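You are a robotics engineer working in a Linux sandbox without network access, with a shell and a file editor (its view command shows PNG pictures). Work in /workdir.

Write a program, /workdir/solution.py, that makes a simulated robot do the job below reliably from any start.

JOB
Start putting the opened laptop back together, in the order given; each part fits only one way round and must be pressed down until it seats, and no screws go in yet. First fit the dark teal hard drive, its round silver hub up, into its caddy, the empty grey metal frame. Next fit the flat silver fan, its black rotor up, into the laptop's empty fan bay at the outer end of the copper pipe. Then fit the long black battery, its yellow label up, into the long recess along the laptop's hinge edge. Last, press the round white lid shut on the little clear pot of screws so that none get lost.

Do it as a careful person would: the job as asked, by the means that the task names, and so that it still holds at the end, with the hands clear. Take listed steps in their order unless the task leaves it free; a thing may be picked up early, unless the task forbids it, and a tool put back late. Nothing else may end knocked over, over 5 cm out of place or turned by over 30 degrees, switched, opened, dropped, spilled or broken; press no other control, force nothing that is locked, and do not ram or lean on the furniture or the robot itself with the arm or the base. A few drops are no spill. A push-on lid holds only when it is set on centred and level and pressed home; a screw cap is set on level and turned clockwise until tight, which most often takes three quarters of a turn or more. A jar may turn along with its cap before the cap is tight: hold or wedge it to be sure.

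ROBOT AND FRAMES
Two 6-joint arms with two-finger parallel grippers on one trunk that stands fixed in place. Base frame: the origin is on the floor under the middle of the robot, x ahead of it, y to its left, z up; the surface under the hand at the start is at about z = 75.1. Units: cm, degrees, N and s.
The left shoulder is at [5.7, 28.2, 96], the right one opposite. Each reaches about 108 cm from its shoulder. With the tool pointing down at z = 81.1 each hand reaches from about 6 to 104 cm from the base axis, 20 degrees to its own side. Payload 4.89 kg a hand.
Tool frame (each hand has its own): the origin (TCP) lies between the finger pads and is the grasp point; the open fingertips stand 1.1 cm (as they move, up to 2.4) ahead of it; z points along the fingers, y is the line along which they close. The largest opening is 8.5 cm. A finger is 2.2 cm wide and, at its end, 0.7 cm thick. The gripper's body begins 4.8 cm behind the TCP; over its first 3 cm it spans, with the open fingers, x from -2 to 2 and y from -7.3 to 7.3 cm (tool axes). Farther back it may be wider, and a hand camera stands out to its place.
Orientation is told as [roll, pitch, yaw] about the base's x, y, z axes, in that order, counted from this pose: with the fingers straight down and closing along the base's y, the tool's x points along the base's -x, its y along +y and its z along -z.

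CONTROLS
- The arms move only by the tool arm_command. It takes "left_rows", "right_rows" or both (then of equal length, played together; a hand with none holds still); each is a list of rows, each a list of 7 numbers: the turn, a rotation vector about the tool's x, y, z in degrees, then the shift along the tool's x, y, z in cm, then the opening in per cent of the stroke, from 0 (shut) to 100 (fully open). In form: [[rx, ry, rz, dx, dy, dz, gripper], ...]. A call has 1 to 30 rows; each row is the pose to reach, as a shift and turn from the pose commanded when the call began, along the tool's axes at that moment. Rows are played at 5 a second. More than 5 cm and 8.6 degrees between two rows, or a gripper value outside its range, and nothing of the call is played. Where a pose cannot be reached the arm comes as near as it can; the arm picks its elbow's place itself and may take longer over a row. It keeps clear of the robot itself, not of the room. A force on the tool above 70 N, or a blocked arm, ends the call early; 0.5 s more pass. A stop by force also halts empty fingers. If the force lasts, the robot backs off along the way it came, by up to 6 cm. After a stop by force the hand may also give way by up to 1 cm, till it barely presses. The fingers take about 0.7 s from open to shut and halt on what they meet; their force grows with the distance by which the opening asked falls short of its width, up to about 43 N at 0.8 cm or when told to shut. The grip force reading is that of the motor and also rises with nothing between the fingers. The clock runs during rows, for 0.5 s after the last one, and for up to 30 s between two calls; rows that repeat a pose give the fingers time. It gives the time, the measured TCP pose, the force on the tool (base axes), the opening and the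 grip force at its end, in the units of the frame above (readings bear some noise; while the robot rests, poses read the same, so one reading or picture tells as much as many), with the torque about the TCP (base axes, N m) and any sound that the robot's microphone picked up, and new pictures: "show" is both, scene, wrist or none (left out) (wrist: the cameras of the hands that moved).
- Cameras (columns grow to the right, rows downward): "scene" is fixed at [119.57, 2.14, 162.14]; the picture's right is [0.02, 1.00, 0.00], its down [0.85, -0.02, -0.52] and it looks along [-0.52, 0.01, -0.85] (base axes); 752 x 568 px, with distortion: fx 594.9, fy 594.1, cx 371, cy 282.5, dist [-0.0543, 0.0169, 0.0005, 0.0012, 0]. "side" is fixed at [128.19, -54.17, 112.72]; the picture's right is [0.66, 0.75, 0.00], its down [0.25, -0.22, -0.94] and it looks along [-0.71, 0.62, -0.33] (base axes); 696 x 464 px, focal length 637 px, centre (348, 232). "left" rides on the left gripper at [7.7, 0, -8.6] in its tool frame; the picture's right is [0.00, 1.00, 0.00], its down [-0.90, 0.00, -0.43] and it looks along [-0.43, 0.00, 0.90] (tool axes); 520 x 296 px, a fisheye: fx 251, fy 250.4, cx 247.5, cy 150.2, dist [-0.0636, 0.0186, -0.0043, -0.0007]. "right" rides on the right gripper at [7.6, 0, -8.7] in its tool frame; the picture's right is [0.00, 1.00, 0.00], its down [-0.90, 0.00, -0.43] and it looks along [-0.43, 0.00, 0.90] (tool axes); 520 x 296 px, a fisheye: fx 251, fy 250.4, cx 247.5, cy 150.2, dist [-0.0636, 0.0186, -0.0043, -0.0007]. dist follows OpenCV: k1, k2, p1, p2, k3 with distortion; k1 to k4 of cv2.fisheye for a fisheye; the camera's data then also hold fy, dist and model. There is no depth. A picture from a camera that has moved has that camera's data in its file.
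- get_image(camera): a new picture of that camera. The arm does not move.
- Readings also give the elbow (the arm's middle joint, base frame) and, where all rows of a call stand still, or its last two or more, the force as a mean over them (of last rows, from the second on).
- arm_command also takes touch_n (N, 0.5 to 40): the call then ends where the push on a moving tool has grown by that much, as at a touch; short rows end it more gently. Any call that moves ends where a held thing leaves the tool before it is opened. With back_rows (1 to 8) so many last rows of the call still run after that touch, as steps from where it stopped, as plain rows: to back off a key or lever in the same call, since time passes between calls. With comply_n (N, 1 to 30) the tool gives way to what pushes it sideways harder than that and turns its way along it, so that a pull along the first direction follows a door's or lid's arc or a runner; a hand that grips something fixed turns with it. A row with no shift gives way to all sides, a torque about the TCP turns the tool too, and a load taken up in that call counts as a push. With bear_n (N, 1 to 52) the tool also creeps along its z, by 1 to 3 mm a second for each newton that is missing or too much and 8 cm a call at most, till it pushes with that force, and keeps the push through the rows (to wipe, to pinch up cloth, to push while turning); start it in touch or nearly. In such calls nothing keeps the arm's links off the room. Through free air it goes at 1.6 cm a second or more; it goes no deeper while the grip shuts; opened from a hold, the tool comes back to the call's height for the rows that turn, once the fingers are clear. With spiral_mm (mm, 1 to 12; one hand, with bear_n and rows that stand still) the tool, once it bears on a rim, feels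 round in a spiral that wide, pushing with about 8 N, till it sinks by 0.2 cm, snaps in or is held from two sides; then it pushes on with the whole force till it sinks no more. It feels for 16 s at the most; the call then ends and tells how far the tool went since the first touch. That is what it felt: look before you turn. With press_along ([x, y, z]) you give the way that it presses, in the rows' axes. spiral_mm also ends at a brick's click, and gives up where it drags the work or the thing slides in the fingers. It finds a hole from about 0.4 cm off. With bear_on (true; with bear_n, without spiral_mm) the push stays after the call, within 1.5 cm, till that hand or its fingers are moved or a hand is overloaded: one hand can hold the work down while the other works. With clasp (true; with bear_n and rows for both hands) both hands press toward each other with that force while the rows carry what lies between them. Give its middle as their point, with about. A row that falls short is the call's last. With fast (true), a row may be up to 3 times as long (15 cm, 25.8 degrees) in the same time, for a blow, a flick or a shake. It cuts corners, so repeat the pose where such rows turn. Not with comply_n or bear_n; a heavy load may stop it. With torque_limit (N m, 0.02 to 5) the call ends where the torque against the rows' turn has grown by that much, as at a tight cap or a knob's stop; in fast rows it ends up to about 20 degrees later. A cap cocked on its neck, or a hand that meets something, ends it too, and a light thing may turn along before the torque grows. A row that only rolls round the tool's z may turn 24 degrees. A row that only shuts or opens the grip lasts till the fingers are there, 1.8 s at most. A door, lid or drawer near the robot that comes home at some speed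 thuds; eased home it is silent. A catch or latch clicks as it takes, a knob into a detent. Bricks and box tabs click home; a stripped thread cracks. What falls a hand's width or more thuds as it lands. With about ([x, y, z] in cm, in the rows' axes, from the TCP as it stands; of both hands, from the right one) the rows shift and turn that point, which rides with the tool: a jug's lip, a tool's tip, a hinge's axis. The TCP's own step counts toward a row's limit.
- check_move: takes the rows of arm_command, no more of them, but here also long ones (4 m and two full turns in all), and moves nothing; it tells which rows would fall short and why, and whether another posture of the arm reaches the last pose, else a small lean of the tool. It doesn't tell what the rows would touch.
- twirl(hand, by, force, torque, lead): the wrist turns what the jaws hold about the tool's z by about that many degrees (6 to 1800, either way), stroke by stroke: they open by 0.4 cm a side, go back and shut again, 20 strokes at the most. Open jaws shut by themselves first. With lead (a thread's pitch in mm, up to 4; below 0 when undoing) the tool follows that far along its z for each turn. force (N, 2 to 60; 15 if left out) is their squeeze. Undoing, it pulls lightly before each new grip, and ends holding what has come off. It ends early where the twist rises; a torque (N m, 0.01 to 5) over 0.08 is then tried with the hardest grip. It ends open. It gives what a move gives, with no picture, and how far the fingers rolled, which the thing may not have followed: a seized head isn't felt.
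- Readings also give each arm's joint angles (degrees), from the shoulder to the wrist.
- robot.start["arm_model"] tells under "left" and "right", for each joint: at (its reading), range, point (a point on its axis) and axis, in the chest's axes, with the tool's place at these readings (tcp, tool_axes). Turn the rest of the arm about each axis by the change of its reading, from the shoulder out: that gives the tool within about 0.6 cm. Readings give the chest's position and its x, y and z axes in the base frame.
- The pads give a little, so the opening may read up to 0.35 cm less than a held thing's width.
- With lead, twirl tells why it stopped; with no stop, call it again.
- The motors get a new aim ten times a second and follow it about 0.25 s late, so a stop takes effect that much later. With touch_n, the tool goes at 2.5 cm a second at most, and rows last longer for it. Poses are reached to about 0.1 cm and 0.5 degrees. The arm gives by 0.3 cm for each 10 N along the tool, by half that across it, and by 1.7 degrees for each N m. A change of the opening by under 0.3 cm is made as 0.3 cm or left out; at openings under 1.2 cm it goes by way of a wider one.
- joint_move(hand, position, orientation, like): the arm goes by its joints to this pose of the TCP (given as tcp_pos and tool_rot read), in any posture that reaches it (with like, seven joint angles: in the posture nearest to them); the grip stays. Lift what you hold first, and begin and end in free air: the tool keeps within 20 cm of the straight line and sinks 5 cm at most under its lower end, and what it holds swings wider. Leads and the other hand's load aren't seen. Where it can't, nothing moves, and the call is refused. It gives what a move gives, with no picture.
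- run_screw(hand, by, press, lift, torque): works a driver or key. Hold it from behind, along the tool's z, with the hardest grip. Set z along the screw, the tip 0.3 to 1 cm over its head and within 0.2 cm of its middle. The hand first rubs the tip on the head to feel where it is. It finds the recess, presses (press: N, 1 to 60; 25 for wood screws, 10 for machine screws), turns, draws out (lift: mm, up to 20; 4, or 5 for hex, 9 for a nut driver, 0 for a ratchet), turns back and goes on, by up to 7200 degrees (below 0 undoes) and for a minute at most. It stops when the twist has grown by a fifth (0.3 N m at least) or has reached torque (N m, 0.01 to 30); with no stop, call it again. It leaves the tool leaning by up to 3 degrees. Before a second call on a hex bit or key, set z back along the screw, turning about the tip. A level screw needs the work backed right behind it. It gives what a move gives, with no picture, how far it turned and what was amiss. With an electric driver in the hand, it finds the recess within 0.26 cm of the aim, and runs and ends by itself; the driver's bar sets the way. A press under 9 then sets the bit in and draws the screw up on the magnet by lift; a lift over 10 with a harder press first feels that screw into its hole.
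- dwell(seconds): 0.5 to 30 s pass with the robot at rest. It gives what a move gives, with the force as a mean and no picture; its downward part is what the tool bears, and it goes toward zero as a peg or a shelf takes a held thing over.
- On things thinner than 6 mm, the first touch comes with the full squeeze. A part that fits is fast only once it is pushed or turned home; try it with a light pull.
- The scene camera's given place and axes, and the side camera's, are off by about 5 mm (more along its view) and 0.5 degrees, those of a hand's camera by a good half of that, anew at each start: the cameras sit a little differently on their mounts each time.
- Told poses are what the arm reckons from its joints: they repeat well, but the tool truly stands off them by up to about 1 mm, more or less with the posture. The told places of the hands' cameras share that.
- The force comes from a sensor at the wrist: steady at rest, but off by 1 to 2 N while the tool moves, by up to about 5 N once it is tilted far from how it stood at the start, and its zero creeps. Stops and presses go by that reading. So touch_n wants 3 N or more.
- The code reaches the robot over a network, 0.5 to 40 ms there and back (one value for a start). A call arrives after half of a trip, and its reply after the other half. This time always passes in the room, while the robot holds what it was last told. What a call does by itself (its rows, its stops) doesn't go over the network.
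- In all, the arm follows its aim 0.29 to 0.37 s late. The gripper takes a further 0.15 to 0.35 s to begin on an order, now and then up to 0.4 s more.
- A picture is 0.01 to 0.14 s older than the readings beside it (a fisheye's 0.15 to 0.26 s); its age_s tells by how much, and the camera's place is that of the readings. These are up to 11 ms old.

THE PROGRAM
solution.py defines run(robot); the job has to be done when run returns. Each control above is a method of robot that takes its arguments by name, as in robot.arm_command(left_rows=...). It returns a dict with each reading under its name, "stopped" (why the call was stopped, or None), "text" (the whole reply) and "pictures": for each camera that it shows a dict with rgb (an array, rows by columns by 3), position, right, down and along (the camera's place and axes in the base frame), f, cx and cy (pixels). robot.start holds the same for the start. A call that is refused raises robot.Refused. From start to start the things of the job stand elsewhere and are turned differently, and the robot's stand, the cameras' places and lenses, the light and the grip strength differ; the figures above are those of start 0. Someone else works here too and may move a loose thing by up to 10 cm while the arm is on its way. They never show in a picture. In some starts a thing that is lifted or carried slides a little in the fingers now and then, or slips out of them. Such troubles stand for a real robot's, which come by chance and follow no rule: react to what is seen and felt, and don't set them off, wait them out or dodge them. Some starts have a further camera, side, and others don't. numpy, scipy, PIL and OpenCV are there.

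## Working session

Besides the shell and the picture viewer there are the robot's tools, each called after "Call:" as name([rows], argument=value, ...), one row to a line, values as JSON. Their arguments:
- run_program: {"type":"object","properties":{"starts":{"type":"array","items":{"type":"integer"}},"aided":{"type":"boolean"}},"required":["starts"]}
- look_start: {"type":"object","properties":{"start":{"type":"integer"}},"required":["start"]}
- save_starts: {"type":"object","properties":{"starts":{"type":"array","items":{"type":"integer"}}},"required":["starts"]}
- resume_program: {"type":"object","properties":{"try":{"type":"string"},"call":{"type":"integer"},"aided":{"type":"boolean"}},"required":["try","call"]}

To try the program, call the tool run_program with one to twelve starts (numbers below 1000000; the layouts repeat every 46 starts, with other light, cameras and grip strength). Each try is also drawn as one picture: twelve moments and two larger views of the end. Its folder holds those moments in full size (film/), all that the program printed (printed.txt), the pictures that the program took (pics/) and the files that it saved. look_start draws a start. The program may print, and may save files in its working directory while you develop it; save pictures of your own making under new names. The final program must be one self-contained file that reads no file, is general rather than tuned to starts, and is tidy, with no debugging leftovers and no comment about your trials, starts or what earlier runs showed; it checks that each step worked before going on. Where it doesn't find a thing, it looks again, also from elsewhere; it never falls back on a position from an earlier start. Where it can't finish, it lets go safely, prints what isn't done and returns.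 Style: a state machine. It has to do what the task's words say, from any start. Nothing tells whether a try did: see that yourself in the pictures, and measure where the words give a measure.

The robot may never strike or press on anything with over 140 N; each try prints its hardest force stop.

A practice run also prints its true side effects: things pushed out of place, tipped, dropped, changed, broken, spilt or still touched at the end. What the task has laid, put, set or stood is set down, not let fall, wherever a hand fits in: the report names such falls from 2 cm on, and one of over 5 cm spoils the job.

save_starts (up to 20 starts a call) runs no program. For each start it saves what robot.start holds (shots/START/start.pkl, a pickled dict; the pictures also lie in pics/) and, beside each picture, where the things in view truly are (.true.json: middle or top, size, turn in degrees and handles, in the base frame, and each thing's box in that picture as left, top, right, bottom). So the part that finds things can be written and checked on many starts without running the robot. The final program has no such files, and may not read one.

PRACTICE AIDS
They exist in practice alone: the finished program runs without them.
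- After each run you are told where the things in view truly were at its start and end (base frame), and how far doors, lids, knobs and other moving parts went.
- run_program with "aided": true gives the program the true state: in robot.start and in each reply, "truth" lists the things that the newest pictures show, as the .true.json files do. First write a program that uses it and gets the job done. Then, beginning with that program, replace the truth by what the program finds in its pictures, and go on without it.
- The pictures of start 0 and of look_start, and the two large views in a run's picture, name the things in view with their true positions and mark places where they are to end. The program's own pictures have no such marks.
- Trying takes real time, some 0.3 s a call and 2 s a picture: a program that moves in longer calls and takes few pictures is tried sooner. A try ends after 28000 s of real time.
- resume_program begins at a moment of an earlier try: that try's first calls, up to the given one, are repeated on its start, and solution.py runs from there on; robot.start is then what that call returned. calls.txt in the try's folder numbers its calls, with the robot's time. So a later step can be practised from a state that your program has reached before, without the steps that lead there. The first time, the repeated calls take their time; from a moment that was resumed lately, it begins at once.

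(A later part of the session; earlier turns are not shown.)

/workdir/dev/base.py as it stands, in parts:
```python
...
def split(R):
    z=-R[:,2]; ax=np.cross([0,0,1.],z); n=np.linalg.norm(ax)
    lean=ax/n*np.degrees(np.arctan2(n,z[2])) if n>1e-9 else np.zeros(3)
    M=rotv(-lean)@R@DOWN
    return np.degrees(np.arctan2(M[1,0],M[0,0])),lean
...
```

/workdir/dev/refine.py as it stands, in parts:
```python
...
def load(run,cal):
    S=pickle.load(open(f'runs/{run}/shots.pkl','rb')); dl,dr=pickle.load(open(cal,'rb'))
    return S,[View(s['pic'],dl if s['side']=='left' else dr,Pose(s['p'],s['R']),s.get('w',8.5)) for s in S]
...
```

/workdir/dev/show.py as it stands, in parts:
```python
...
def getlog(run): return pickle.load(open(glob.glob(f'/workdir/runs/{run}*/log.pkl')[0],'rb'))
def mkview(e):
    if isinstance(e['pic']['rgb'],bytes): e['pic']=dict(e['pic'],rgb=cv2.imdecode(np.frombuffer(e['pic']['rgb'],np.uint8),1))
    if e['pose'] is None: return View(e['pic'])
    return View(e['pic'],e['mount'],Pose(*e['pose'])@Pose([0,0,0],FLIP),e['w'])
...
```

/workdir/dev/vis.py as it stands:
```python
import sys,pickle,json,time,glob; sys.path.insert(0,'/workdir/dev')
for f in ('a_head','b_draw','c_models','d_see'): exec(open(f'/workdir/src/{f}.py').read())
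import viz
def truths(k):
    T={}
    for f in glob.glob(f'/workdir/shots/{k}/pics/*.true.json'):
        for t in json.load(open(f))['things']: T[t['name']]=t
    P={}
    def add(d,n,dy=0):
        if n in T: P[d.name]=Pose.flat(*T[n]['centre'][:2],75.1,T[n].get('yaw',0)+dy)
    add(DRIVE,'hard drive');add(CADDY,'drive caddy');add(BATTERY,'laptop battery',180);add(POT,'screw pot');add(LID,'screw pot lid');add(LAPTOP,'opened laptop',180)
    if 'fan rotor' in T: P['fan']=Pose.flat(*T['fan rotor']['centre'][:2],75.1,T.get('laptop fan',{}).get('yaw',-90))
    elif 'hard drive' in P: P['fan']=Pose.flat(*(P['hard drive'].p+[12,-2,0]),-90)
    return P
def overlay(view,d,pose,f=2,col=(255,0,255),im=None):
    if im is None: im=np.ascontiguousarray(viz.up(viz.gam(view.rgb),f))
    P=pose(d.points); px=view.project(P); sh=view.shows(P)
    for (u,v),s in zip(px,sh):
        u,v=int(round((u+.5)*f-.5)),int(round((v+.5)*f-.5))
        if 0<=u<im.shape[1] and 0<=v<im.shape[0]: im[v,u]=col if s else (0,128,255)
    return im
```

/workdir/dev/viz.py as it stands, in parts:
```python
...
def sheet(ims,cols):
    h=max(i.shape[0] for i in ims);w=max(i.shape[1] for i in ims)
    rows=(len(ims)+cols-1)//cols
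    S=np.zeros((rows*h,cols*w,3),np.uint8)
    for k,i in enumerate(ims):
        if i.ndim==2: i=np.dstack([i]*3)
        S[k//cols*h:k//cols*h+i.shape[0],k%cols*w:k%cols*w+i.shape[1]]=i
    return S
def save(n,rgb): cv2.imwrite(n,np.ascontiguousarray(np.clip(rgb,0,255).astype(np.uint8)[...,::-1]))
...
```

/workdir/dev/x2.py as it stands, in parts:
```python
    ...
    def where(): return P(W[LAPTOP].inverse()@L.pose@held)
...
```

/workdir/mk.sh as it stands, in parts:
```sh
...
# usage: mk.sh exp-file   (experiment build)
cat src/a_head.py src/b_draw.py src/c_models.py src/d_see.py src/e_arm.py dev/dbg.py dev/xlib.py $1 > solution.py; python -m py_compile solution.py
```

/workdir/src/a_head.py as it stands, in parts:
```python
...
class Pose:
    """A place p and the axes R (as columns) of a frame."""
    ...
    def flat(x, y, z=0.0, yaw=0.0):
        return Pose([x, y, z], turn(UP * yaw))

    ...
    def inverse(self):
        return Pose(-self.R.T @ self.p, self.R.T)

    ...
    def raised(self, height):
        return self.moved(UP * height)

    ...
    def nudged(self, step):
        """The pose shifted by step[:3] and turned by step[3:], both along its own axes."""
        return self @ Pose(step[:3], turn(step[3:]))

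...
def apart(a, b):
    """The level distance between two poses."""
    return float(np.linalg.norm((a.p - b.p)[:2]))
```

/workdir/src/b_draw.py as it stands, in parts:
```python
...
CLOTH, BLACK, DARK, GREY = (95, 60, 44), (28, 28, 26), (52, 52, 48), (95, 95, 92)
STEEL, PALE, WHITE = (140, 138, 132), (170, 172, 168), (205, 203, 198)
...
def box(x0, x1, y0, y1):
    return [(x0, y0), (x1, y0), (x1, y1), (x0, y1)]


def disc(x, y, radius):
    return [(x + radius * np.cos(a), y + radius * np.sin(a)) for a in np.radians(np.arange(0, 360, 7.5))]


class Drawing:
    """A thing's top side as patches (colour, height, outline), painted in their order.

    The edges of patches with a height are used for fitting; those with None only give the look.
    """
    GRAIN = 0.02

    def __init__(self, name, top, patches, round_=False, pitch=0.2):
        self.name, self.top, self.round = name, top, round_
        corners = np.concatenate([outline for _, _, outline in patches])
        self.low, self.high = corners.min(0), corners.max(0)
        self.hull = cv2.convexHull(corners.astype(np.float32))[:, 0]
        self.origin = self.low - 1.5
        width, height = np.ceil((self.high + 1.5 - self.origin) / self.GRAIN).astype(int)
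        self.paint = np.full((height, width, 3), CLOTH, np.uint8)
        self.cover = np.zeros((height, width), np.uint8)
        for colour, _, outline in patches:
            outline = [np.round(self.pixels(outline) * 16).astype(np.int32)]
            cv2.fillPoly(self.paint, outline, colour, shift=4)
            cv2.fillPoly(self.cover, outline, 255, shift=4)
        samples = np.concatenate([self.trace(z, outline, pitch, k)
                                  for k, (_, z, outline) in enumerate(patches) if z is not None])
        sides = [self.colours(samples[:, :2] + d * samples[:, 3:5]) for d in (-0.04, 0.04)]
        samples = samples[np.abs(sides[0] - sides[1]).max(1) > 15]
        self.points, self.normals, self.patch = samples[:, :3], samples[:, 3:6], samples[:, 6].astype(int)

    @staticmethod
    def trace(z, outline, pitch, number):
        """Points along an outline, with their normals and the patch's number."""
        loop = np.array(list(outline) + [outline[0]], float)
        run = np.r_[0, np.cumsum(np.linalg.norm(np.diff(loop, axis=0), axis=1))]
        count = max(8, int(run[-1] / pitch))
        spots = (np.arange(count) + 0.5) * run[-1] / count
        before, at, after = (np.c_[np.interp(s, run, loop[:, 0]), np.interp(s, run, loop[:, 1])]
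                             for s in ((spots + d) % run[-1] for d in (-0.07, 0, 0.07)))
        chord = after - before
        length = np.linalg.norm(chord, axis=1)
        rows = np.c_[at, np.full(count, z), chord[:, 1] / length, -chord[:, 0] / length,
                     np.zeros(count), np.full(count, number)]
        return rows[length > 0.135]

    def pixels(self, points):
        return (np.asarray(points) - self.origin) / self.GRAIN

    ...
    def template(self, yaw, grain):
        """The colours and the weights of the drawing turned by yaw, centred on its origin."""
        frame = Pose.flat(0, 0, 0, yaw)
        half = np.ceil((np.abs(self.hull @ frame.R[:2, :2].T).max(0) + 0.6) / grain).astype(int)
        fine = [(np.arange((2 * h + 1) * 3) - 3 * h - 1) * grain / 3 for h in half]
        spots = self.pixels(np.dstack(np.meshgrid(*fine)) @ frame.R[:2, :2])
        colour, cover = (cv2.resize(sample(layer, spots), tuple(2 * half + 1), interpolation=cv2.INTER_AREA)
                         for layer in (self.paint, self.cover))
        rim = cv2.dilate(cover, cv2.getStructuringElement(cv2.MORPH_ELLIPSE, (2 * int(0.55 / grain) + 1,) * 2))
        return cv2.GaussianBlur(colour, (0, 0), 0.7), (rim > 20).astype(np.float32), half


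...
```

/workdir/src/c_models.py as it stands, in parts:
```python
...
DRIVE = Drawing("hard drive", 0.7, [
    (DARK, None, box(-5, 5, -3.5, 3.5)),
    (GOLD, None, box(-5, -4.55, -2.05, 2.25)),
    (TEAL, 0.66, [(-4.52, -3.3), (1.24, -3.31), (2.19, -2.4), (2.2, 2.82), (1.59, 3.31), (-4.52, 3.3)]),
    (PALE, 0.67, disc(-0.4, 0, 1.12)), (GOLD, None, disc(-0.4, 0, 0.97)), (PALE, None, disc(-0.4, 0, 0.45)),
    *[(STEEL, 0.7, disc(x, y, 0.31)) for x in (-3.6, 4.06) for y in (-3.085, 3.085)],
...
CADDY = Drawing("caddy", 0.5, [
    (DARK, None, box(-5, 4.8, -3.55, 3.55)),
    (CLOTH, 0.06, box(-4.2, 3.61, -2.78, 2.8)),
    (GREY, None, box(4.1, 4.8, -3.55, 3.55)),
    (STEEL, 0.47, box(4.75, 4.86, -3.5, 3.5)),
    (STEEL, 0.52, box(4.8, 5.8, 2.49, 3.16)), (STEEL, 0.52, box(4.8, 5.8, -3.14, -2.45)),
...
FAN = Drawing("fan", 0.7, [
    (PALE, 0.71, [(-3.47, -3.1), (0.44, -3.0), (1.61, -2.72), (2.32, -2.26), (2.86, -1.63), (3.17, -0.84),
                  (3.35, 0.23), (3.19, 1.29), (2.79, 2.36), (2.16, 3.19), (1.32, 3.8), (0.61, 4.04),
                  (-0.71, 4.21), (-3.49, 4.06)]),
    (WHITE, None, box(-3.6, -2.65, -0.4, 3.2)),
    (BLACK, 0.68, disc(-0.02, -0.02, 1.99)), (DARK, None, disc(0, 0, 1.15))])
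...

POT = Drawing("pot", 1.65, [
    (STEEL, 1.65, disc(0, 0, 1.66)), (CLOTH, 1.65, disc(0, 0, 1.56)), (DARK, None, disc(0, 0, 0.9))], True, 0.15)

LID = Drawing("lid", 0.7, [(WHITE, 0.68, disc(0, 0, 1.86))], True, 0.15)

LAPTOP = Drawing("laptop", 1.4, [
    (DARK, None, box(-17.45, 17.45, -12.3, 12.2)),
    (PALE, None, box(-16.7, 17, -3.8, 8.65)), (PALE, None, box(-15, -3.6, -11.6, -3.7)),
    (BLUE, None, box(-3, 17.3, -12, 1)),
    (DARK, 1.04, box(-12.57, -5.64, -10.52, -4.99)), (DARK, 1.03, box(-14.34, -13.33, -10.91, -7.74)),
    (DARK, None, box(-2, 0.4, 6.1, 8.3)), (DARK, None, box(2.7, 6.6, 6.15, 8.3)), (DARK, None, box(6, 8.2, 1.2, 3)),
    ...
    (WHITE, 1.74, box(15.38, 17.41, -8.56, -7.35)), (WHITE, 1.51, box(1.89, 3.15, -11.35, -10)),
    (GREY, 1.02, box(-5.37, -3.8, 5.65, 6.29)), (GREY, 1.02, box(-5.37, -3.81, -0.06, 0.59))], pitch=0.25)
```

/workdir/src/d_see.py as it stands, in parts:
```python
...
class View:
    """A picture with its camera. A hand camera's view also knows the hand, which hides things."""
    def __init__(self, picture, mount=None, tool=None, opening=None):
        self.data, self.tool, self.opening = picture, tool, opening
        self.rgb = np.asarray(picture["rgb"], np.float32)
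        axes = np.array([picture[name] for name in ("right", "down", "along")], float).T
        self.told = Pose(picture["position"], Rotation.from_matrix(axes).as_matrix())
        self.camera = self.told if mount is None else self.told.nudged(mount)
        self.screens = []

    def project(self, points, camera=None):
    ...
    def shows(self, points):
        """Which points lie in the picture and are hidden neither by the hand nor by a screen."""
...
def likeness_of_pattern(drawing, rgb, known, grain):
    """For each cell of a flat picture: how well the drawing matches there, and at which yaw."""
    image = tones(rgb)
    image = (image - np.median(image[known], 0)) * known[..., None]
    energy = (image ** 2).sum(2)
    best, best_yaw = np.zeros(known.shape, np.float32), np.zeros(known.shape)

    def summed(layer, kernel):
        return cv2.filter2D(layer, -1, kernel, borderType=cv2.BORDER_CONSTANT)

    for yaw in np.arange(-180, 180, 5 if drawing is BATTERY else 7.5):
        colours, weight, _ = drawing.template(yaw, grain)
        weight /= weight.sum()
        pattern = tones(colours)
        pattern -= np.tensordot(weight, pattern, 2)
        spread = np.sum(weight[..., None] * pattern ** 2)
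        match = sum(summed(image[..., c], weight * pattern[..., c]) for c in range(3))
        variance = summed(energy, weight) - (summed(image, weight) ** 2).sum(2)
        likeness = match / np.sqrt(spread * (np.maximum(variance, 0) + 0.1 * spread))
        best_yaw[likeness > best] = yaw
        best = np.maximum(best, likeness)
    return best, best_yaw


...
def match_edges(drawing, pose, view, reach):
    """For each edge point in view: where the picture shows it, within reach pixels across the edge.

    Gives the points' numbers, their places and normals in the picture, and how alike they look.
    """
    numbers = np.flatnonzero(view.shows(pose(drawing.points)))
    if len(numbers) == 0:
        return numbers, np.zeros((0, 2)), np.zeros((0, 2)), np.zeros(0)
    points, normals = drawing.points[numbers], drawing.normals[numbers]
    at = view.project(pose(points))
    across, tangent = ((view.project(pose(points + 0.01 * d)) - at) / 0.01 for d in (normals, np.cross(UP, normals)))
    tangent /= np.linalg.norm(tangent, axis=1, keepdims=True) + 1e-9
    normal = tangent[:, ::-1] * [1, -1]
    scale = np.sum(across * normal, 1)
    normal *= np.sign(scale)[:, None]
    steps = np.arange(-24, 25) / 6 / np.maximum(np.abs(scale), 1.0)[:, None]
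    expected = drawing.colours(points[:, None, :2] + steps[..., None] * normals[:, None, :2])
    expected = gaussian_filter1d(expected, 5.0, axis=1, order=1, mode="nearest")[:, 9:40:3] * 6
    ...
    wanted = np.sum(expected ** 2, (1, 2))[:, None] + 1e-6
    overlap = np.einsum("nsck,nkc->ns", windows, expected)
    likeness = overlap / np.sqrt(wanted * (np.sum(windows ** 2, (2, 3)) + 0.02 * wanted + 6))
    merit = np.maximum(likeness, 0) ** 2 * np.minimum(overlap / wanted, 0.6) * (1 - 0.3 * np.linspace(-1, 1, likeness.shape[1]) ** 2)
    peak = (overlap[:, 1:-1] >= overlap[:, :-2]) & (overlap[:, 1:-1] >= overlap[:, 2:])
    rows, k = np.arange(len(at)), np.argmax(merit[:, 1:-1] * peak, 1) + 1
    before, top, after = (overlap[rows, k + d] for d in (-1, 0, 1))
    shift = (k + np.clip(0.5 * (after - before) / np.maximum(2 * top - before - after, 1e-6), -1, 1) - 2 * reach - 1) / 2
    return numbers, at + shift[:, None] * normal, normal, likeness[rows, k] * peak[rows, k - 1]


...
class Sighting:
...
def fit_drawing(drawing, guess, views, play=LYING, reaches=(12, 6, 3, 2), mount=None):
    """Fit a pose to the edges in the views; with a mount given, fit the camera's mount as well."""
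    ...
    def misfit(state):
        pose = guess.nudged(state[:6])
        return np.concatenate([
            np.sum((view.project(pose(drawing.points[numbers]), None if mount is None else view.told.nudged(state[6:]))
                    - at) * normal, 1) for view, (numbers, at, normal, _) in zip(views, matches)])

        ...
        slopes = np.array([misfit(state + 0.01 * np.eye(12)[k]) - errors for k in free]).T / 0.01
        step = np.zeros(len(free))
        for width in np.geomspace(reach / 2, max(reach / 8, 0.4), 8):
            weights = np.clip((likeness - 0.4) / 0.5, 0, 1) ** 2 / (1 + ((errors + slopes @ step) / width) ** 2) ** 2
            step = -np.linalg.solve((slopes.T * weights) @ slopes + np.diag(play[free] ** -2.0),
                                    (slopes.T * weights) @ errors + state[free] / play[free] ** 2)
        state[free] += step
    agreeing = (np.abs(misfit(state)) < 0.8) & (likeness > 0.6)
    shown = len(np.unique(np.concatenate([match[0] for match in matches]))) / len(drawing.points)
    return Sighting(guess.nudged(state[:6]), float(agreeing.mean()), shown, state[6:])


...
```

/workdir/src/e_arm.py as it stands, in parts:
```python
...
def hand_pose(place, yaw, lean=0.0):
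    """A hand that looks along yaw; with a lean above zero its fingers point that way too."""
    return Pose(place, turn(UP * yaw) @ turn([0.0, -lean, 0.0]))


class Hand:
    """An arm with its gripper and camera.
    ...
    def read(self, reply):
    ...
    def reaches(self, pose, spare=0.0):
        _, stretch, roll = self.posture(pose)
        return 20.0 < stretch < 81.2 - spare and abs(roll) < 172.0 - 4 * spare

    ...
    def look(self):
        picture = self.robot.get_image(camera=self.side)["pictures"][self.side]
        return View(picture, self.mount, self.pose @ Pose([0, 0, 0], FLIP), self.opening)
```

```bash
cd /workdir && head -n 62 runs/014_start32/printed.txt | cut -c1-130
```

```text
--- try 11.15 5.65 0 held (0.79 -0.54 -1.75 | 0.02 t0.4) lap (44.67 13.31 75.10 | 91.15 t0.0)
    0.45 (11.15 5.67 1.45 | -179.83 t0.4) [-0.2  0.4  0.4]
    0.3 (11.17 5.68 1.32 | -179.83 t0.4) [-0.9  0.4  0.1]
    0.15 (11.15 5.69 1.21 | -179.83 t0.4) [-0.9  0.9 -0.2]
      >> 141.2 heard: snap
    0.05 (11.20 5.73 1.11 | -179.83 t0.3) [-1.5  1.6  3. ]
REL down (11.19 5.72 1.08 | -179.82 t0.2) 0.94 holder (44.62 13.28 75.10 | 91.14 t0.0) fit 0.81 shown 0.31
      >> 144.0 heard: pop
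--- try 11.3 5.7 0 held (0.79 -0.58 -1.76 | -0.02 t0.8) lap (44.63 13.28 75.10 | 91.12 t0.0)
    0.45 (11.30 5.64 1.44 | -179.84 t0.2) [-0.5  0.4 -0.8]
    0.3 (11.31 5.66 1.31 | -179.84 t0.2) [-0.6  0.3 -0.1]
    0.15 (11.31 5.67 1.19 | -179.84 t0.2) [-0.9  0.7  0.4]
    0.05 (11.32 5.65 1.08 | -179.84 t0.2) [-0.1  0.1  0.1]
      >> 158.0 heard: snap
    -0.05 (11.28 5.73 1.07 | -179.84 t0.1) [-2.9 -0.2  3.5]
REL down (11.24 5.73 1.06 | 179.96 t0.3) 0.87 holder (44.68 13.32 75.10 | 91.31 t0.0) fit 0.79 shown 0.31
      >> 160.8 heard: pop
--- try 11.15 5.5 0 held (0.78 -0.59 -1.81 | -0.18 t0.3) lap (44.64 13.32 75.10 | 91.18 t0.0)
    0.45 (11.16 5.45 1.50 | -179.56 t0.3) [ 0.1  0.9 -0.4]
    0.3 (11.16 5.46 1.40 | -179.56 t0.3) [-0.6  0.7  0.1]
    0.15 (11.14 5.46 1.28 | -179.56 t0.3) [-0.4  0.3 -0.1]
    0.05 (11.16 5.46 1.17 | -179.56 t0.3) [-0.4  0.8  0. ]
    -0.05 (11.15 5.46 1.08 | -179.56 t0.3) [-0.7  0.3 -0.2]
    -0.15 (11.14 5.45 1.04 | -179.56 t0.3) [-0.2  1.1  1.7]
    -0.3 (11.16 5.44 0.99 | -179.56 t0.2) [-1.2  1.3  5.6]
REL down (11.14 5.44 1.05 | -179.63 t0.4) 0.95 holder (44.67 13.30 75.10 | 91.30 t0.0) fit 0.87 shown 0.31
--- try 11.15 5.9 0 held (0.81 -0.58 -1.78 | -0.15 t0.6) lap (44.62 13.30 75.10 | 91.11 t0.0)
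    0.45 (11.16 5.84 1.57 | -179.96 t0.2) [-0.1  0.1  0.8]
    0.3 (11.16 5.82 1.48 | 179.94 t0.1) [0.2 1.3 3.6]
    0.15 (11.19 5.82 1.39 | 179.94 t0.1) [-0.5  1.6  3.9]
    0.05 (11.16 5.84 1.25 | -179.96 t0.1) [-0.2  1.2  4.3]
    -0.05 (11.16 5.84 1.22 | -179.96 t0.1) [-0.2  1.1  6.5]
    -0.15 (11.16 5.84 1.22 | -179.96 t0.2) [-1.2  1.4  9.9]
    -0.3 (11.16 5.84 1.22 | -179.96 t0.2) [-1.7  1.5 12.5]
REL down (11.13 5.84 1.35 | 179.72 t5.4) 0.91 holder (44.67 13.29 75.10 | 91.22 t0.0) fit 0.90 shown 0.31
--- try 11.15 5.35 0 held (0.86 -0.57 -1.63 | -0.48 t5.7) lap (44.69 13.32 75.10 | 91.30 t0.0)
    0.45 (11.10 5.35 1.53 | -179.98 t0.4) [ 0.2  0.5 -0.3]
    0.3 (11.09 5.35 1.41 | -179.98 t0.4) [-0.2  0.6 -0.6]
    0.15 (11.10 5.34 1.37 | -179.88 t0.4) [-0.3  0.8  3.4]
    0.05 (11.11 5.34 1.37 | -179.88 t0.5) [-1.2  0.5  5.4]
    -0.05 (11.07 5.35 1.25 | -179.88 t0.5) [-1.7  0.2  6.1]
    -0.15 (11.06 5.32 1.23 | -179.88 t0.5) [-1.4  0.7  8.8]
    -0.3 (11.06 5.31 1.23 | -179.88 t0.5) [-2.7  1.3 11.6]
REL down (11.12 5.28 1.18 | -179.70 t2.5) 0.95 holder (44.62 13.28 75.10 | 91.12 t0.0) fit 0.80 shown 0.31
--- try 11.15 6.05 0 held (0.81 -0.56 -1.70 | -0.29 t2.7) lap (44.69 13.31 75.10 | 91.20 t0.0)
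    0.45 (11.24 6.05 1.52 | 179.80 t0.2) [0.1 0.5 0.2]
    0.3 (11.21 6.07 1.46 | 179.80 t0.2) [0.6 0.6 1.9]
    0.15 (11.20 6.07 1.37 | 179.80 t0.4) [-0.2  1.3  4.5]
    0.05 (11.19 6.06 1.32 | 179.80 t0.4) [-0.1  0.6  4.6]
    -0.05 (11.19 6.06 1.30 | 179.80 t0.3) [-1.3  1.   9.3]
    -0.15 (11.19 6.06 1.30 | 179.80 t0.3) [-1.2  1.3  9.4]
    -0.3 (11.19 6.05 1.30 | 179.81 t0.4) [-2.9  1.3 15.2]
REL down (11.18 6.03 1.35 | 179.65 t5.4) 0.87 holder (44.62 13.29 75.10 | 91.10 t0.0) fit 0.79 shown 0.31
--- try 11.15 5.7 2 held (0.82 -0.58 -1.66 | -0.66 t5.3) lap (44.66 13.33 75.10 | 91.20 t0.0)
    0.45 (11.15 5.70 1.52 | -177.96 t0.2) [ 0.6  0.6 -0.4]
    0.3 (11.14 5.71 1.38 | -177.96 t0.2) [ 0.5  0.4 -0.1]
    0.15 (11.15 5.70 1.32 | -177.96 t0.1) [-0.6  0.3  2.9]
    0.05 (11.16 5.71 1.31 | -177.96 t0.2) [-1.1  0.6  5.8]
    -0.05 (11.14 5.72 1.22 | -177.96 t0.2) [-1.5 -0.2  6.7]
      >> 245.1 heard: snap
    -0.15 (11.17 5.78 1.14 | -178.06 t0.1) [-4.1  2.3  6.7]
REL down (11.20 5.77 1.10 | -178.21 t0.5) 0.93 holder (44.69 13.31 75.10 | 91.29 t0.0) fit 0.83 shown 0.31
```

```bash
cd /workdir
cat > tmp/t.py <<'EOF'
exec(open('/workdir/dev/vis.py').read()); exec(open('/workdir/src/e_arm.py').read())
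class Rb: start=pickle.load(open('shots/32/start.pkl','rb'))
H={s:Hand(Rb,s) for s in ('left','right')}
def minlean(h,pose,yaws,z,off=(0,)):
    for l in (0,5,10,15,20,25,30,35):
        for sg in (1,-1):
            for y in yaws:
                for o in off:
                    g=pose@hand_pose([o,0,z],y,sg*l)
                    if h.reaches(g,.3) and h.reaches(g.raised(3.5),.3): return '%3d'%(sg*l)
    return '  -'
for k in range(46):
    T=truths(k); c=T['caddy']; d=T['hard drive']; f=T['fan']
    print('%2d caddy (%5.1f,%5.1f) %4.0f dist L%5.1f R%5.1f | place L%s R%s | endwall L%s R%s | drive pick R%s | fan (%2.0f,%2.0f) side L%s  end L%s | c-d %.1f c-f %.1f'%(k,*c.p[:2],c.yaw,*[np.linalg.norm((c.p-h.base)[:2]) for h in H.values()],
      *[minlean(h,c@Pose.flat(-.55,0),(0,180),2.3) for h in H.values()],*[minlean(h,c@Pose.flat(4.8,0),(90,-90),2.5) for h in H.values()],minlean(H['right'],d,(0,180),1.9),*f.p[:2],minlean(H['left'],f@Pose.flat(-.8,.55),(0,180),1.8),minlean(H['left'],f@Pose.flat(0,.3),(90,-90),1.8),apart(c,d),apart(c,f)))
EOF
python tmp/t.py
```

```text
 0 caddy ( 94.7,  3.3)   -9 dist L 96.8 R 99.6 | place L 15 R 25 | endwall L  - R  - | drive pick R 10 | fan (91,16) side L  0  end L  0 | c-d 21.5 c-f 13.2
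 1 caddy ( 87.8, -0.8)   87 dist L 92.3 R 91.6 | place L 10 R  0 | endwall L  0 R 10 | drive pick R 15 | fan (96,11) side L  -  end L 15 | c-d 14.3 c-f 14.4
 2 caddy ( 81.5,  9.5)  156 dist L 82.2 R 91.4 | place L  0 R  5 | endwall L  0 R  0 | drive pick R 25 | fan (91,21) side L  0  end L  0 | c-d 13.7 c-f 14.9
 3 caddy ( 90.4, -3.8) -155 dist L 96.0 R 92.6 | place L 25 R  5 | endwall L 10 R  0 | drive pick R  - | fan (96,21) side L 20  end L  5 | c-d 27.6 c-f 25.4
 4 caddy ( 99.8,-17.0)  -75 dist L110.8 R 97.1 | place L  - R  - | endwall L  - R 15 | drive pick R 25 | fan (96,16) side L 30  end L 10 | c-d 38.4 c-f 33.2
 5 caddy ( 80.4,-14.6)   89 dist L 93.5 R 79.3 | place L 10 R  0 | endwall L  0 R  0 | drive pick R 25 | fan (96,16) side L 30  end L 10 | c-d 32.8 c-f 34.3
 6 caddy ( 82.9, -3.6) -165 dist L 89.4 R 86.0 | place L  0 R  0 | endwall L  0 R  0 | drive pick R 10 | fan (91,16) side L  0  end L  0 | c-d 21.9 c-f 21.2
 7 caddy ( 78.7,-18.1) -126 dist L 94.3 R 76.5 | place L  - R  0 | endwall L 10 R  0 | drive pick R  0 | fan (86,11) side L  0  end L  0 | c-d 31.5 c-f 30.0
 8 caddy ( 69.7,-18.3)  105 dist L 87.7 R 68.0 | place L  0 R  0 | endwall L  0 R  0 | drive pick R  0 | fan (86,16) side L  0  end L  0 | c-d 36.6 c-f 38.0
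 9 caddy ( 79.4,-14.8) -120 dist L 92.8 R 78.3 | place L  - R  0 | endwall L 10 R  0 | drive pick R  0 | fan (86,16) side L  0  end L  0 | c-d 33.2 c-f 31.5
10 caddy ( 78.8,-19.5)   22 dist L 95.3 R 76.2 | place L 25 R  0 | endwall L 20 R  0 | drive pick R  0 | fan (91,11) side L  0  end L  0 | c-d 32.5 c-f 32.8
11 caddy ( 91.0,  3.7) -103 dist L 93.2 R 96.5 | place L 30 R 25 | endwall L 10 R 10 | drive pick R  0 | fan (86,16) side L  0  end L  0 | c-d 22.2 c-f 13.3
12 caddy ( 78.7,  7.7)  168 dist L 80.4 R 88.1 | place L  0 R  0 | endwall L  0 R  0 | drive pick R 10 | fan (91,16) side L  0  end L  0 | c-d 10.3 c-f 14.8
13 caddy ( 77.2, -5.9)   -7 dist L 85.8 R 79.8 | place L  0 R  0 | endwall L  0 R  0 | drive pick R  - | fan (96,21) side L 20  end L  5 | c-d 29.7 c-f 32.8
14 caddy ( 90.2,-19.7) -136 dist L104.4 R 87.1 | place L  - R  0 | endwall L 35 R  0 | drive pick R  0 | fan (91,11) side L  0  end L  0 | c-d 34.6 c-f 30.7
15 caddy ( 88.6, -2.4)  128 dist L 93.8 R 91.6 | place L 10 R  5 | endwall L  0 R  0 | drive pick R 15 | fan (96,11) side L  -  end L 15 | c-d 16.1 c-f 15.3
16 caddy ( 84.9, -3.1)  131 dist L 90.9 R 88.0 | place L  5 R  0 | endwall L  0 R  0 | drive pick R 10 | fan (91,16) side L  0  end L  0 | c-d 21.9 c-f 20.1
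17 caddy ( 94.0, -6.7)   57 dist L100.6 R 94.8 | place L  - R 10 | endwall L 25 R  - | drive pick R 25 | fan (96,16) side L 30  end L 10 | c-d 26.6 c-f 22.8
18 caddy ( 84.1,-12.8)    9 dist L 95.4 R 83.4 | place L 15 R  0 | endwall L 30 R  0 | drive pick R  0 | fan (86,16) side L  0  end L  0 | c-d 32.4 c-f 28.9
19 caddy ( 79.0, -1.4)  151 dist L 84.9 R 83.5 | place L  0 R  0 | endwall L  0 R  0 | drive pick R 10 | fan (86,21) side L  0  end L  0 | c-d 24.9 c-f 23.5
20 caddy ( 81.7, -4.5)   48 dist L 88.8 R 84.5 | place L  0 R  0 | endwall L  0 R  0 | drive pick R 25 | fan (91,21) side L  0  end L  0 | c-d 27.6 c-f 27.1
21 caddy ( 74.9,-13.1) -132 dist L 88.2 R 74.7 | place L  0 R  0 | endwall L  0 R  0 | drive pick R 25 | fan (91,21) side L  0  end L  0 | c-d 36.3 c-f 37.7
22 caddy ( 81.5,-12.4)  167 dist L 93.1 R 81.1 | place L 10 R  0 | endwall L  0 R  0 | drive pick R 25 | fan (96,16) side L 30  end L 10 | c-d 30.5 c-f 31.9
23 caddy ( 92.4, -5.5)  121 dist L 98.6 R 93.8 | place L 25 R  - | endwall L 15 R  5 | drive pick R 10 | fan (91,16) side L  0  end L  0 | c-d 27.1 c-f 21.5
24 caddy ( 84.0,-12.3)   77 dist L 95.0 R 83.5 | place L 30 R  0 | endwall L  5 R  0 | drive pick R 25 | fan (91,21) side L  0  end L  0 | c-d 35.7 c-f 34.0
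25 caddy ( 88.5,  8.0)  162 dist L 89.2 R 96.5 | place L  0 R 25 | endwall L  0 R 10 | drive pick R 25 | fan (91,21) side L  0  end L  0 | c-d 17.8 c-f 13.2
26 caddy ( 82.8,  7.7)  -62 dist L 84.1 R 91.5 | place L  0 R  5 | endwall L  0 R  0 | drive pick R 25 | fan (91,21) side L  0  end L  0 | c-d 15.8 c-f 15.6
27 caddy ( 89.0,  0.4)  159 dist L 92.8 R 93.2 | place L  5 R 10 | endwall L  0 R  0 | drive pick R 10 | fan (91,16) side L  0  end L  0 | c-d 20.2 c-f 15.7
28 caddy ( 79.9,  8.4) -173 dist L 81.2 R 89.5 | place L  0 R  0 | endwall L  0 R  0 | drive pick R 10 | fan (91,16) side L  0  end L  0 | c-d 9.6 c-f 13.5
29 caddy ( 94.2,-18.8) -160 dist L107.1 R 91.2 | place L  - R  5 | endwall L  - R  0 | drive pick R 25 | fan (96,16) side L 30  end L 10 | c-d 38.2 c-f 34.8
30 caddy ( 86.9,-10.8) -106 dist L 96.6 R 86.7 | place L  - R  0 | endwall L 20 R  0 | drive pick R 25 | fan (91,21) side L  0  end L  0 | c-d 34.7 c-f 32.1
31 caddy ( 85.4,-23.6)  -92 dist L103.0 R 81.5 | place L  - R  0 | endwall L  - R  0 | drive pick R 15 | fan (96,11) side L  -  end L 15 | c-d 36.6 c-f 36.2
32 caddy ( 84.8, -0.1)   73 dist L 89.3 R 89.2 | place L  0 R  0 | endwall L  0 R  5 | drive pick R  0 | fan (86,16) side L  0  end L  0 | c-d 21.1 c-f 16.1
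33 caddy ( 84.4,-16.2) -123 dist L 97.6 R 82.5 | place L  - R  0 | endwall L 20 R  0 | drive pick R 10 | fan (91,16) side L  0  end L  0 | c-d 34.6 c-f 32.9
34 caddy ( 85.9, -6.0)   43 dist L 93.2 R 87.6 | place L 20 R  0 | endwall L 10 R 10 | drive pick R 10 | fan (91,16) side L  0  end L  0 | c-d 25.0 c-f 22.6
35 caddy ( 77.9,-19.2)  -24 dist L 94.4 R 75.4 | place L 10 R  0 | endwall L  - R  0 | drive pick R 10 | fan (91,16) side L  0  end L  0 | c-d 37.2 c-f 37.6
36 caddy ( 78.1,-15.5) -116 dist L 92.2 R 76.8 | place L 10 R  0 | endwall L  5 R  0 | drive pick R  0 | fan (91,11) side L  0  end L  0 | c-d 28.5 c-f 29.5
37 caddy ( 93.1, -1.6) -146 dist L 97.4 R 96.0 | place L  - R 15 | endwall L 10 R  0 | drive pick R 25 | fan (91,21) side L  0  end L  0 | c-d 28.4 c-f 22.7
38 caddy ( 87.5, -1.4) -128 dist L 92.3 R 91.1 | place L 20 R  5 | endwall L  5 R  0 | drive pick R 10 | fan (91,16) side L  0  end L  0 | c-d 21.2 c-f 17.7
39 caddy ( 83.3,-16.1)  -54 dist L 96.7 R 81.5 | place L 15 R  0 | endwall L  - R  0 | drive pick R 25 | fan (96,16) side L 30  end L 10 | c-d 34.1 c-f 34.5
40 caddy ( 68.8,-10.4) -163 dist L 81.8 R 70.3 | place L  0 R  0 | endwall L  0 R  0 | drive pick R 10 | fan (86,21) side L  0  end L  0 | c-d 33.8 c-f 35.8
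41 caddy ( 77.2,-13.3) -131 dist L 90.2 R 76.8 | place L  0 R  0 | endwall L  0 R  0 | drive pick R 10 | fan (86,21) side L  0  end L  0 | c-d 36.4 c-f 35.4
42 caddy ( 94.0,-15.4)  -43 dist L105.1 R 91.9 | place L  - R  5 | endwall L  - R 10 | drive pick R 10 | fan (91,16) side L  0  end L  0 | c-d 36.6 c-f 31.5
43 caddy ( 92.0, -1.6)  105 dist L 96.4 R 95.0 | place L 20 R  - | endwall L 10 R 15 | drive pick R  - | fan (96,21) side L 20  end L  5 | c-d 25.9 c-f 23.0
44 caddy ( 75.3,-22.8)   47 dist L 94.9 R 71.9 | place L  - R  0 | endwall L 10 R  0 | drive pick R  0 | fan (91,11) side L  0  end L  0 | c-d 36.0 c-f 37.3
45 caddy ( 81.9,  6.7)  140 dist L 83.7 R 90.2 | place L  0 R  0 | endwall L  0 R  0 | drive pick R 25 | fan (91,21) side L  0  end L  0 | c-d 16.6 c-f 16.9
```

```bash
cd /workdir && python - <<'EOF'
s=open('src/b_draw.py').read()
s=s.replace('''    The edges of patches with a height are used for fitting; those with None only give the look.
    """''','''    The edges of patches with a height are used for fitting; those with None only give the look.
    The wall of a plain thing looks like its top, so on the near side its foot is the edge.
    """''')
s=s.replace('''def __init__(self, name, top, patches, round_=False, pitch=0.2):
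        self.name, self.top, self.round = name, top, round_''','''def __init__(self, name, top, patches, pitch=0.2, round_=False, plain=False):
        self.name, self.top, self.round, self.plain = name, top, round_, plain''')
s=s.replace('''        samples = np.concatenate([self.trace(z, outline, pitch, k)
                                  for k, (_, z, outline) in enumerate(patches) if z is not None])''','''        samples = np.concatenate([self.trace(z, outline, pitch) for _, z, outline in patches if z is not None])''')
s=s.replace('''        self.points, self.normals, self.patch = samples[:, :3], samples[:, 3:6], samples[:, 6].astype(int)''','''        self.points, self.normals = samples[:, :3], samples[:, 3:]''')
s=s.replace('''    def trace(z, outline, pitch, number):
        """Points along an outline, with their normals and the patch's number."""''','''    def trace(z, outline, pitch):
        """Points along an outline, away from its corners, with their normals."""''')
s=s.replace('''        rows = np.c_[at, np.full(count, z), chord[:, 1] / length, -chord[:, 0] / length,
                     np.zeros(count), np.full(count, number)]
        return rows[length > 0.135]
''','''        rows = np.c_[at, np.full(count, z), chord[:, 1] / length, -chord[:, 0] / length, np.zeros(count)]
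        return rows[length > 0.131]

    def edge_from(self, eye):
        """The edge points as they show from a place in the drawing's frame."""
        near = np.sum((eye - self.points) * self.normals, 1) > 0
        return self.points * np.where(near[:, None] & self.plain, [1, 1, 0], 1)

    def distances(self, points):
        """How far points in the drawing's frame lie outside its outline."""
        return np.array([-cv2.pointPolygonTest(self.hull, (float(x), float(y)), True) for x, y, _ in points])

    def footprint(self, margin):
        """A grid of points under the thing and around it."""
        xs, ys = (np.linspace(low - margin, high + margin, int((high - low + 2 * margin) / 0.4))
                  for low, high in zip(self.low, self.high))
        return np.array([(x, y, 0.0) for x in xs for y in ys])
''')
s=s.replace("(rim > 20).astype(np.float32), half","(rim > 20).astype(np.float32)")
open('src/b_draw.py','w').write(s)

s=open('src/c_models.py').read()
s=s.replace('''(DARK, None, disc(0, 0, 0.9))], True, 0.15)''','''], pitch=0.15, round_=True)''').replace("disc(0, 0, 1.56)), ]","disc(0, 0, 1.56))]")
s=s.replace('''POT = Drawing("pot", 1.65, [
    (STEEL''','''POT = Drawing("pot", 1.65, [(STEEL''')
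s=s.replace("disc(0, 0, 1.86))], True, 0.15)","disc(0, 0, 1.86))], pitch=0.15, round_=True, plain=True)")
s=s.replace('''    (GREY, 1.02, box(-5.37, -3.8, 5.65, 6.29))''','''    *[(DARK, 1.05, disc(x, y, 0.14)) for x, y in ((-11.07, 7.93), (-7.4, 7.93), (-7.42, 4.93), (-10.32, 2.93),
                                                 (-6.3, 2.97), (-11.02, 0.97), (-6.98, 1.0), (-15.37, 3.0))],
    (GREY, 1.02, box(-5.37, -3.8, 5.65, 6.29))''')
open('src/c_models.py','w').write(s)

s=open('src/d_see.py').read()
s=s.replace("colours, weight, _ = drawing.template","colours, weight = drawing.template")
s=s.replace('''    Gives the points' numbers, their places and normals in the picture, and how alike they look.
    """
    numbers = np.flatnonzero(view.shows(pose(drawing.points)))
    if len(numbers) == 0:
        return numbers, np.zeros((0, 2)), np.zeros((0, 2)), np.zeros(0)
    points, normals = drawing.points[numbers], drawing.normals[numbers]
''','''    Gives the points, their places and normals in the picture, and how alike they look.
    """
    points = drawing.edge_from(pose.inverse()(view.camera.p))
    shown = view.shows(pose(points))
    points, normals = points[shown], drawing.normals[shown]
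    if len(points) == 0:
        return points, np.zeros((0, 2)), np.zeros((0, 2)), np.zeros(0)
''')
s=s.replace("return numbers, at + shift","return points, at + shift")
s=s.replace('''            np.sum((view.project(pose(drawing.points[numbers]), None if mount is None else view.told.nudged(state[6:]))
                    - at) * normal, 1) for view, (numbers, at, normal, _) in zip(views, matches)])''','''            np.sum((view.project(pose(points), None if mount is None else view.told.nudged(state[6:])) - at) * normal, 1)
            for view, (points, at, normal, _) in zip(views, matches)])''')
s=s.replace('''    shown = len(np.unique(np.concatenate([match[0] for match in matches]))) / len(drawing.points)
    return Sighting(guess.nudged(state[:6]), float(agreeing.mean()), shown, state[6:])''','''    return Sighting(guess.nudged(state[:6]), float(agreeing.mean()), len(agreeing) / len(drawing.points), state[6:])''')
open('src/d_see.py','w').write(s)
EOF
cat > tmp/t.py <<'EOF'
exec(open('/workdir/dev/show.py').read().split("if __name__")[0])
S=pickle.load(open('runs/007_start8/shots.pkl','rb')); dl,dr=pickle.load(open('tmp/cal8.pkl','rb'))
V=[View(s['pic'],dl if s['side']=='left' else dr,Pose(s['p'],s['R']),8.5) for s in S]
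def P(p): return '(%.2f %.2f %.2f | %.2f t%.1f)'%(*p.p,p.yaw,p.tilt)
L6=(3,3,1,10,10,20)
for d,g,ids in ((LID,(52,-18,75.1,0),range(52,56)),(POT,(55.3,-9,75.1,0),range(47,52))):
    for i in ids:
        s=fit_drawing(d,Pose.flat(*g),[V[i]]); t=fit_drawing(d,Pose.flat(*g),[V[i]],L6); print(d.name,i,P(s.pose),round(s.fit,2),P(t.pose),round(t.fit,2))
# which edge points disagree (drive, caddy, laptop)
L=getlog('011'); ims=[]
for d,obs in ((DRIVE,[(V[i],Pose.flat(74,17.9,75.1,0)) for i in range(5)]+[(mkview(L[i]),Pose(*L[i]['fits'][0][1:3])) for i in range(4,14)]),
              (CADDY,[(V[i],Pose.flat(69.7,-18.3,75.1,105)) for i in range(38,44)]+[(mkview(L[3]),Pose(*L[3]['fits'][0][1:3]))]),
              (LAPTOP,[(V[i],Pose.flat(44.6,13.3,75.1,91)) for i in range(19,31)]+[(mkview(L[i]),Pose(*L[i]['fits'][-1][1:3])) for i in (0,1,2)])):
    ok={}
    for v,g in obs:
        s=fit_drawing(d,g,[v],(1,1,.05,.3,.3,5),(6,3,2)); pts,at,no,lk=match_edges(d,s.pose,v,2); e=((v.project(s.pose(pts))-at)*no).sum(1)
        for p,ee,l in zip(pts,e,lk): ok.setdefault(tuple(p),[]).append(abs(ee)<.8 and l>.6)
    im=d.paint.copy()
    for p,o in ok.items():
        m=np.mean(o); cv2.circle(im,tuple(np.round(d.pixels(p[:2])).astype(int).tolist()),3 if d is not LAPTOP else 5,(255*(1-m),255*m,0),-1)
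    ims.append(im[::-1] if d is not LAPTOP else viz.up(im[::-1],.6))
viz.save('tmp/a.png',np.vstack([viz.sheet([viz.sheet(ims[:2],2),ims[2]],1)]))
EOF
python tmp/t.py
```

```text
lid 52 (52.03 -18.05 75.10 | 0.00 t0.0) 1.0 (52.03 -18.04 75.07 | 0.00 t0.5) 1.0
lid 53 (52.01 -18.09 75.10 | 0.00 t0.0) 0.84 (52.19 -18.08 74.87 | 0.00 t7.1) 0.73
lid 54 (52.01 -18.07 75.10 | 0.00 t0.0) 0.77 (52.01 -18.23 74.93 | 0.00 t7.7) 0.92
lid 55 (52.07 -18.04 75.10 | 0.00 t0.0) 1.0 (52.07 -18.01 75.09 | 0.00 t0.8) 1.0
pot 47 (55.37 -9.03 75.10 | 0.00 t0.0) 1.0 (55.35 -9.03 75.13 | 0.00 t0.8) 1.0
pot 48 (55.35 -9.03 75.10 | 0.00 t0.0) 0.99 (55.30 -9.02 75.14 | 0.00 t1.4) 0.99
pot 49 (55.39 -9.05 75.10 | 0.00 t0.0) 1.0 (55.39 -9.10 75.14 | 0.00 t1.5) 1.0
pot 50 (55.39 -9.03 75.10 | 0.00 t0.0) 0.99 (55.43 -9.05 75.15 | 0.00 t0.9) 0.99
pot 51 (55.45 -9.05 75.10 | 0.00 t0.0) 0.54 (55.52 -9.09 75.04 | 0.00 t2.7) 0.87
```

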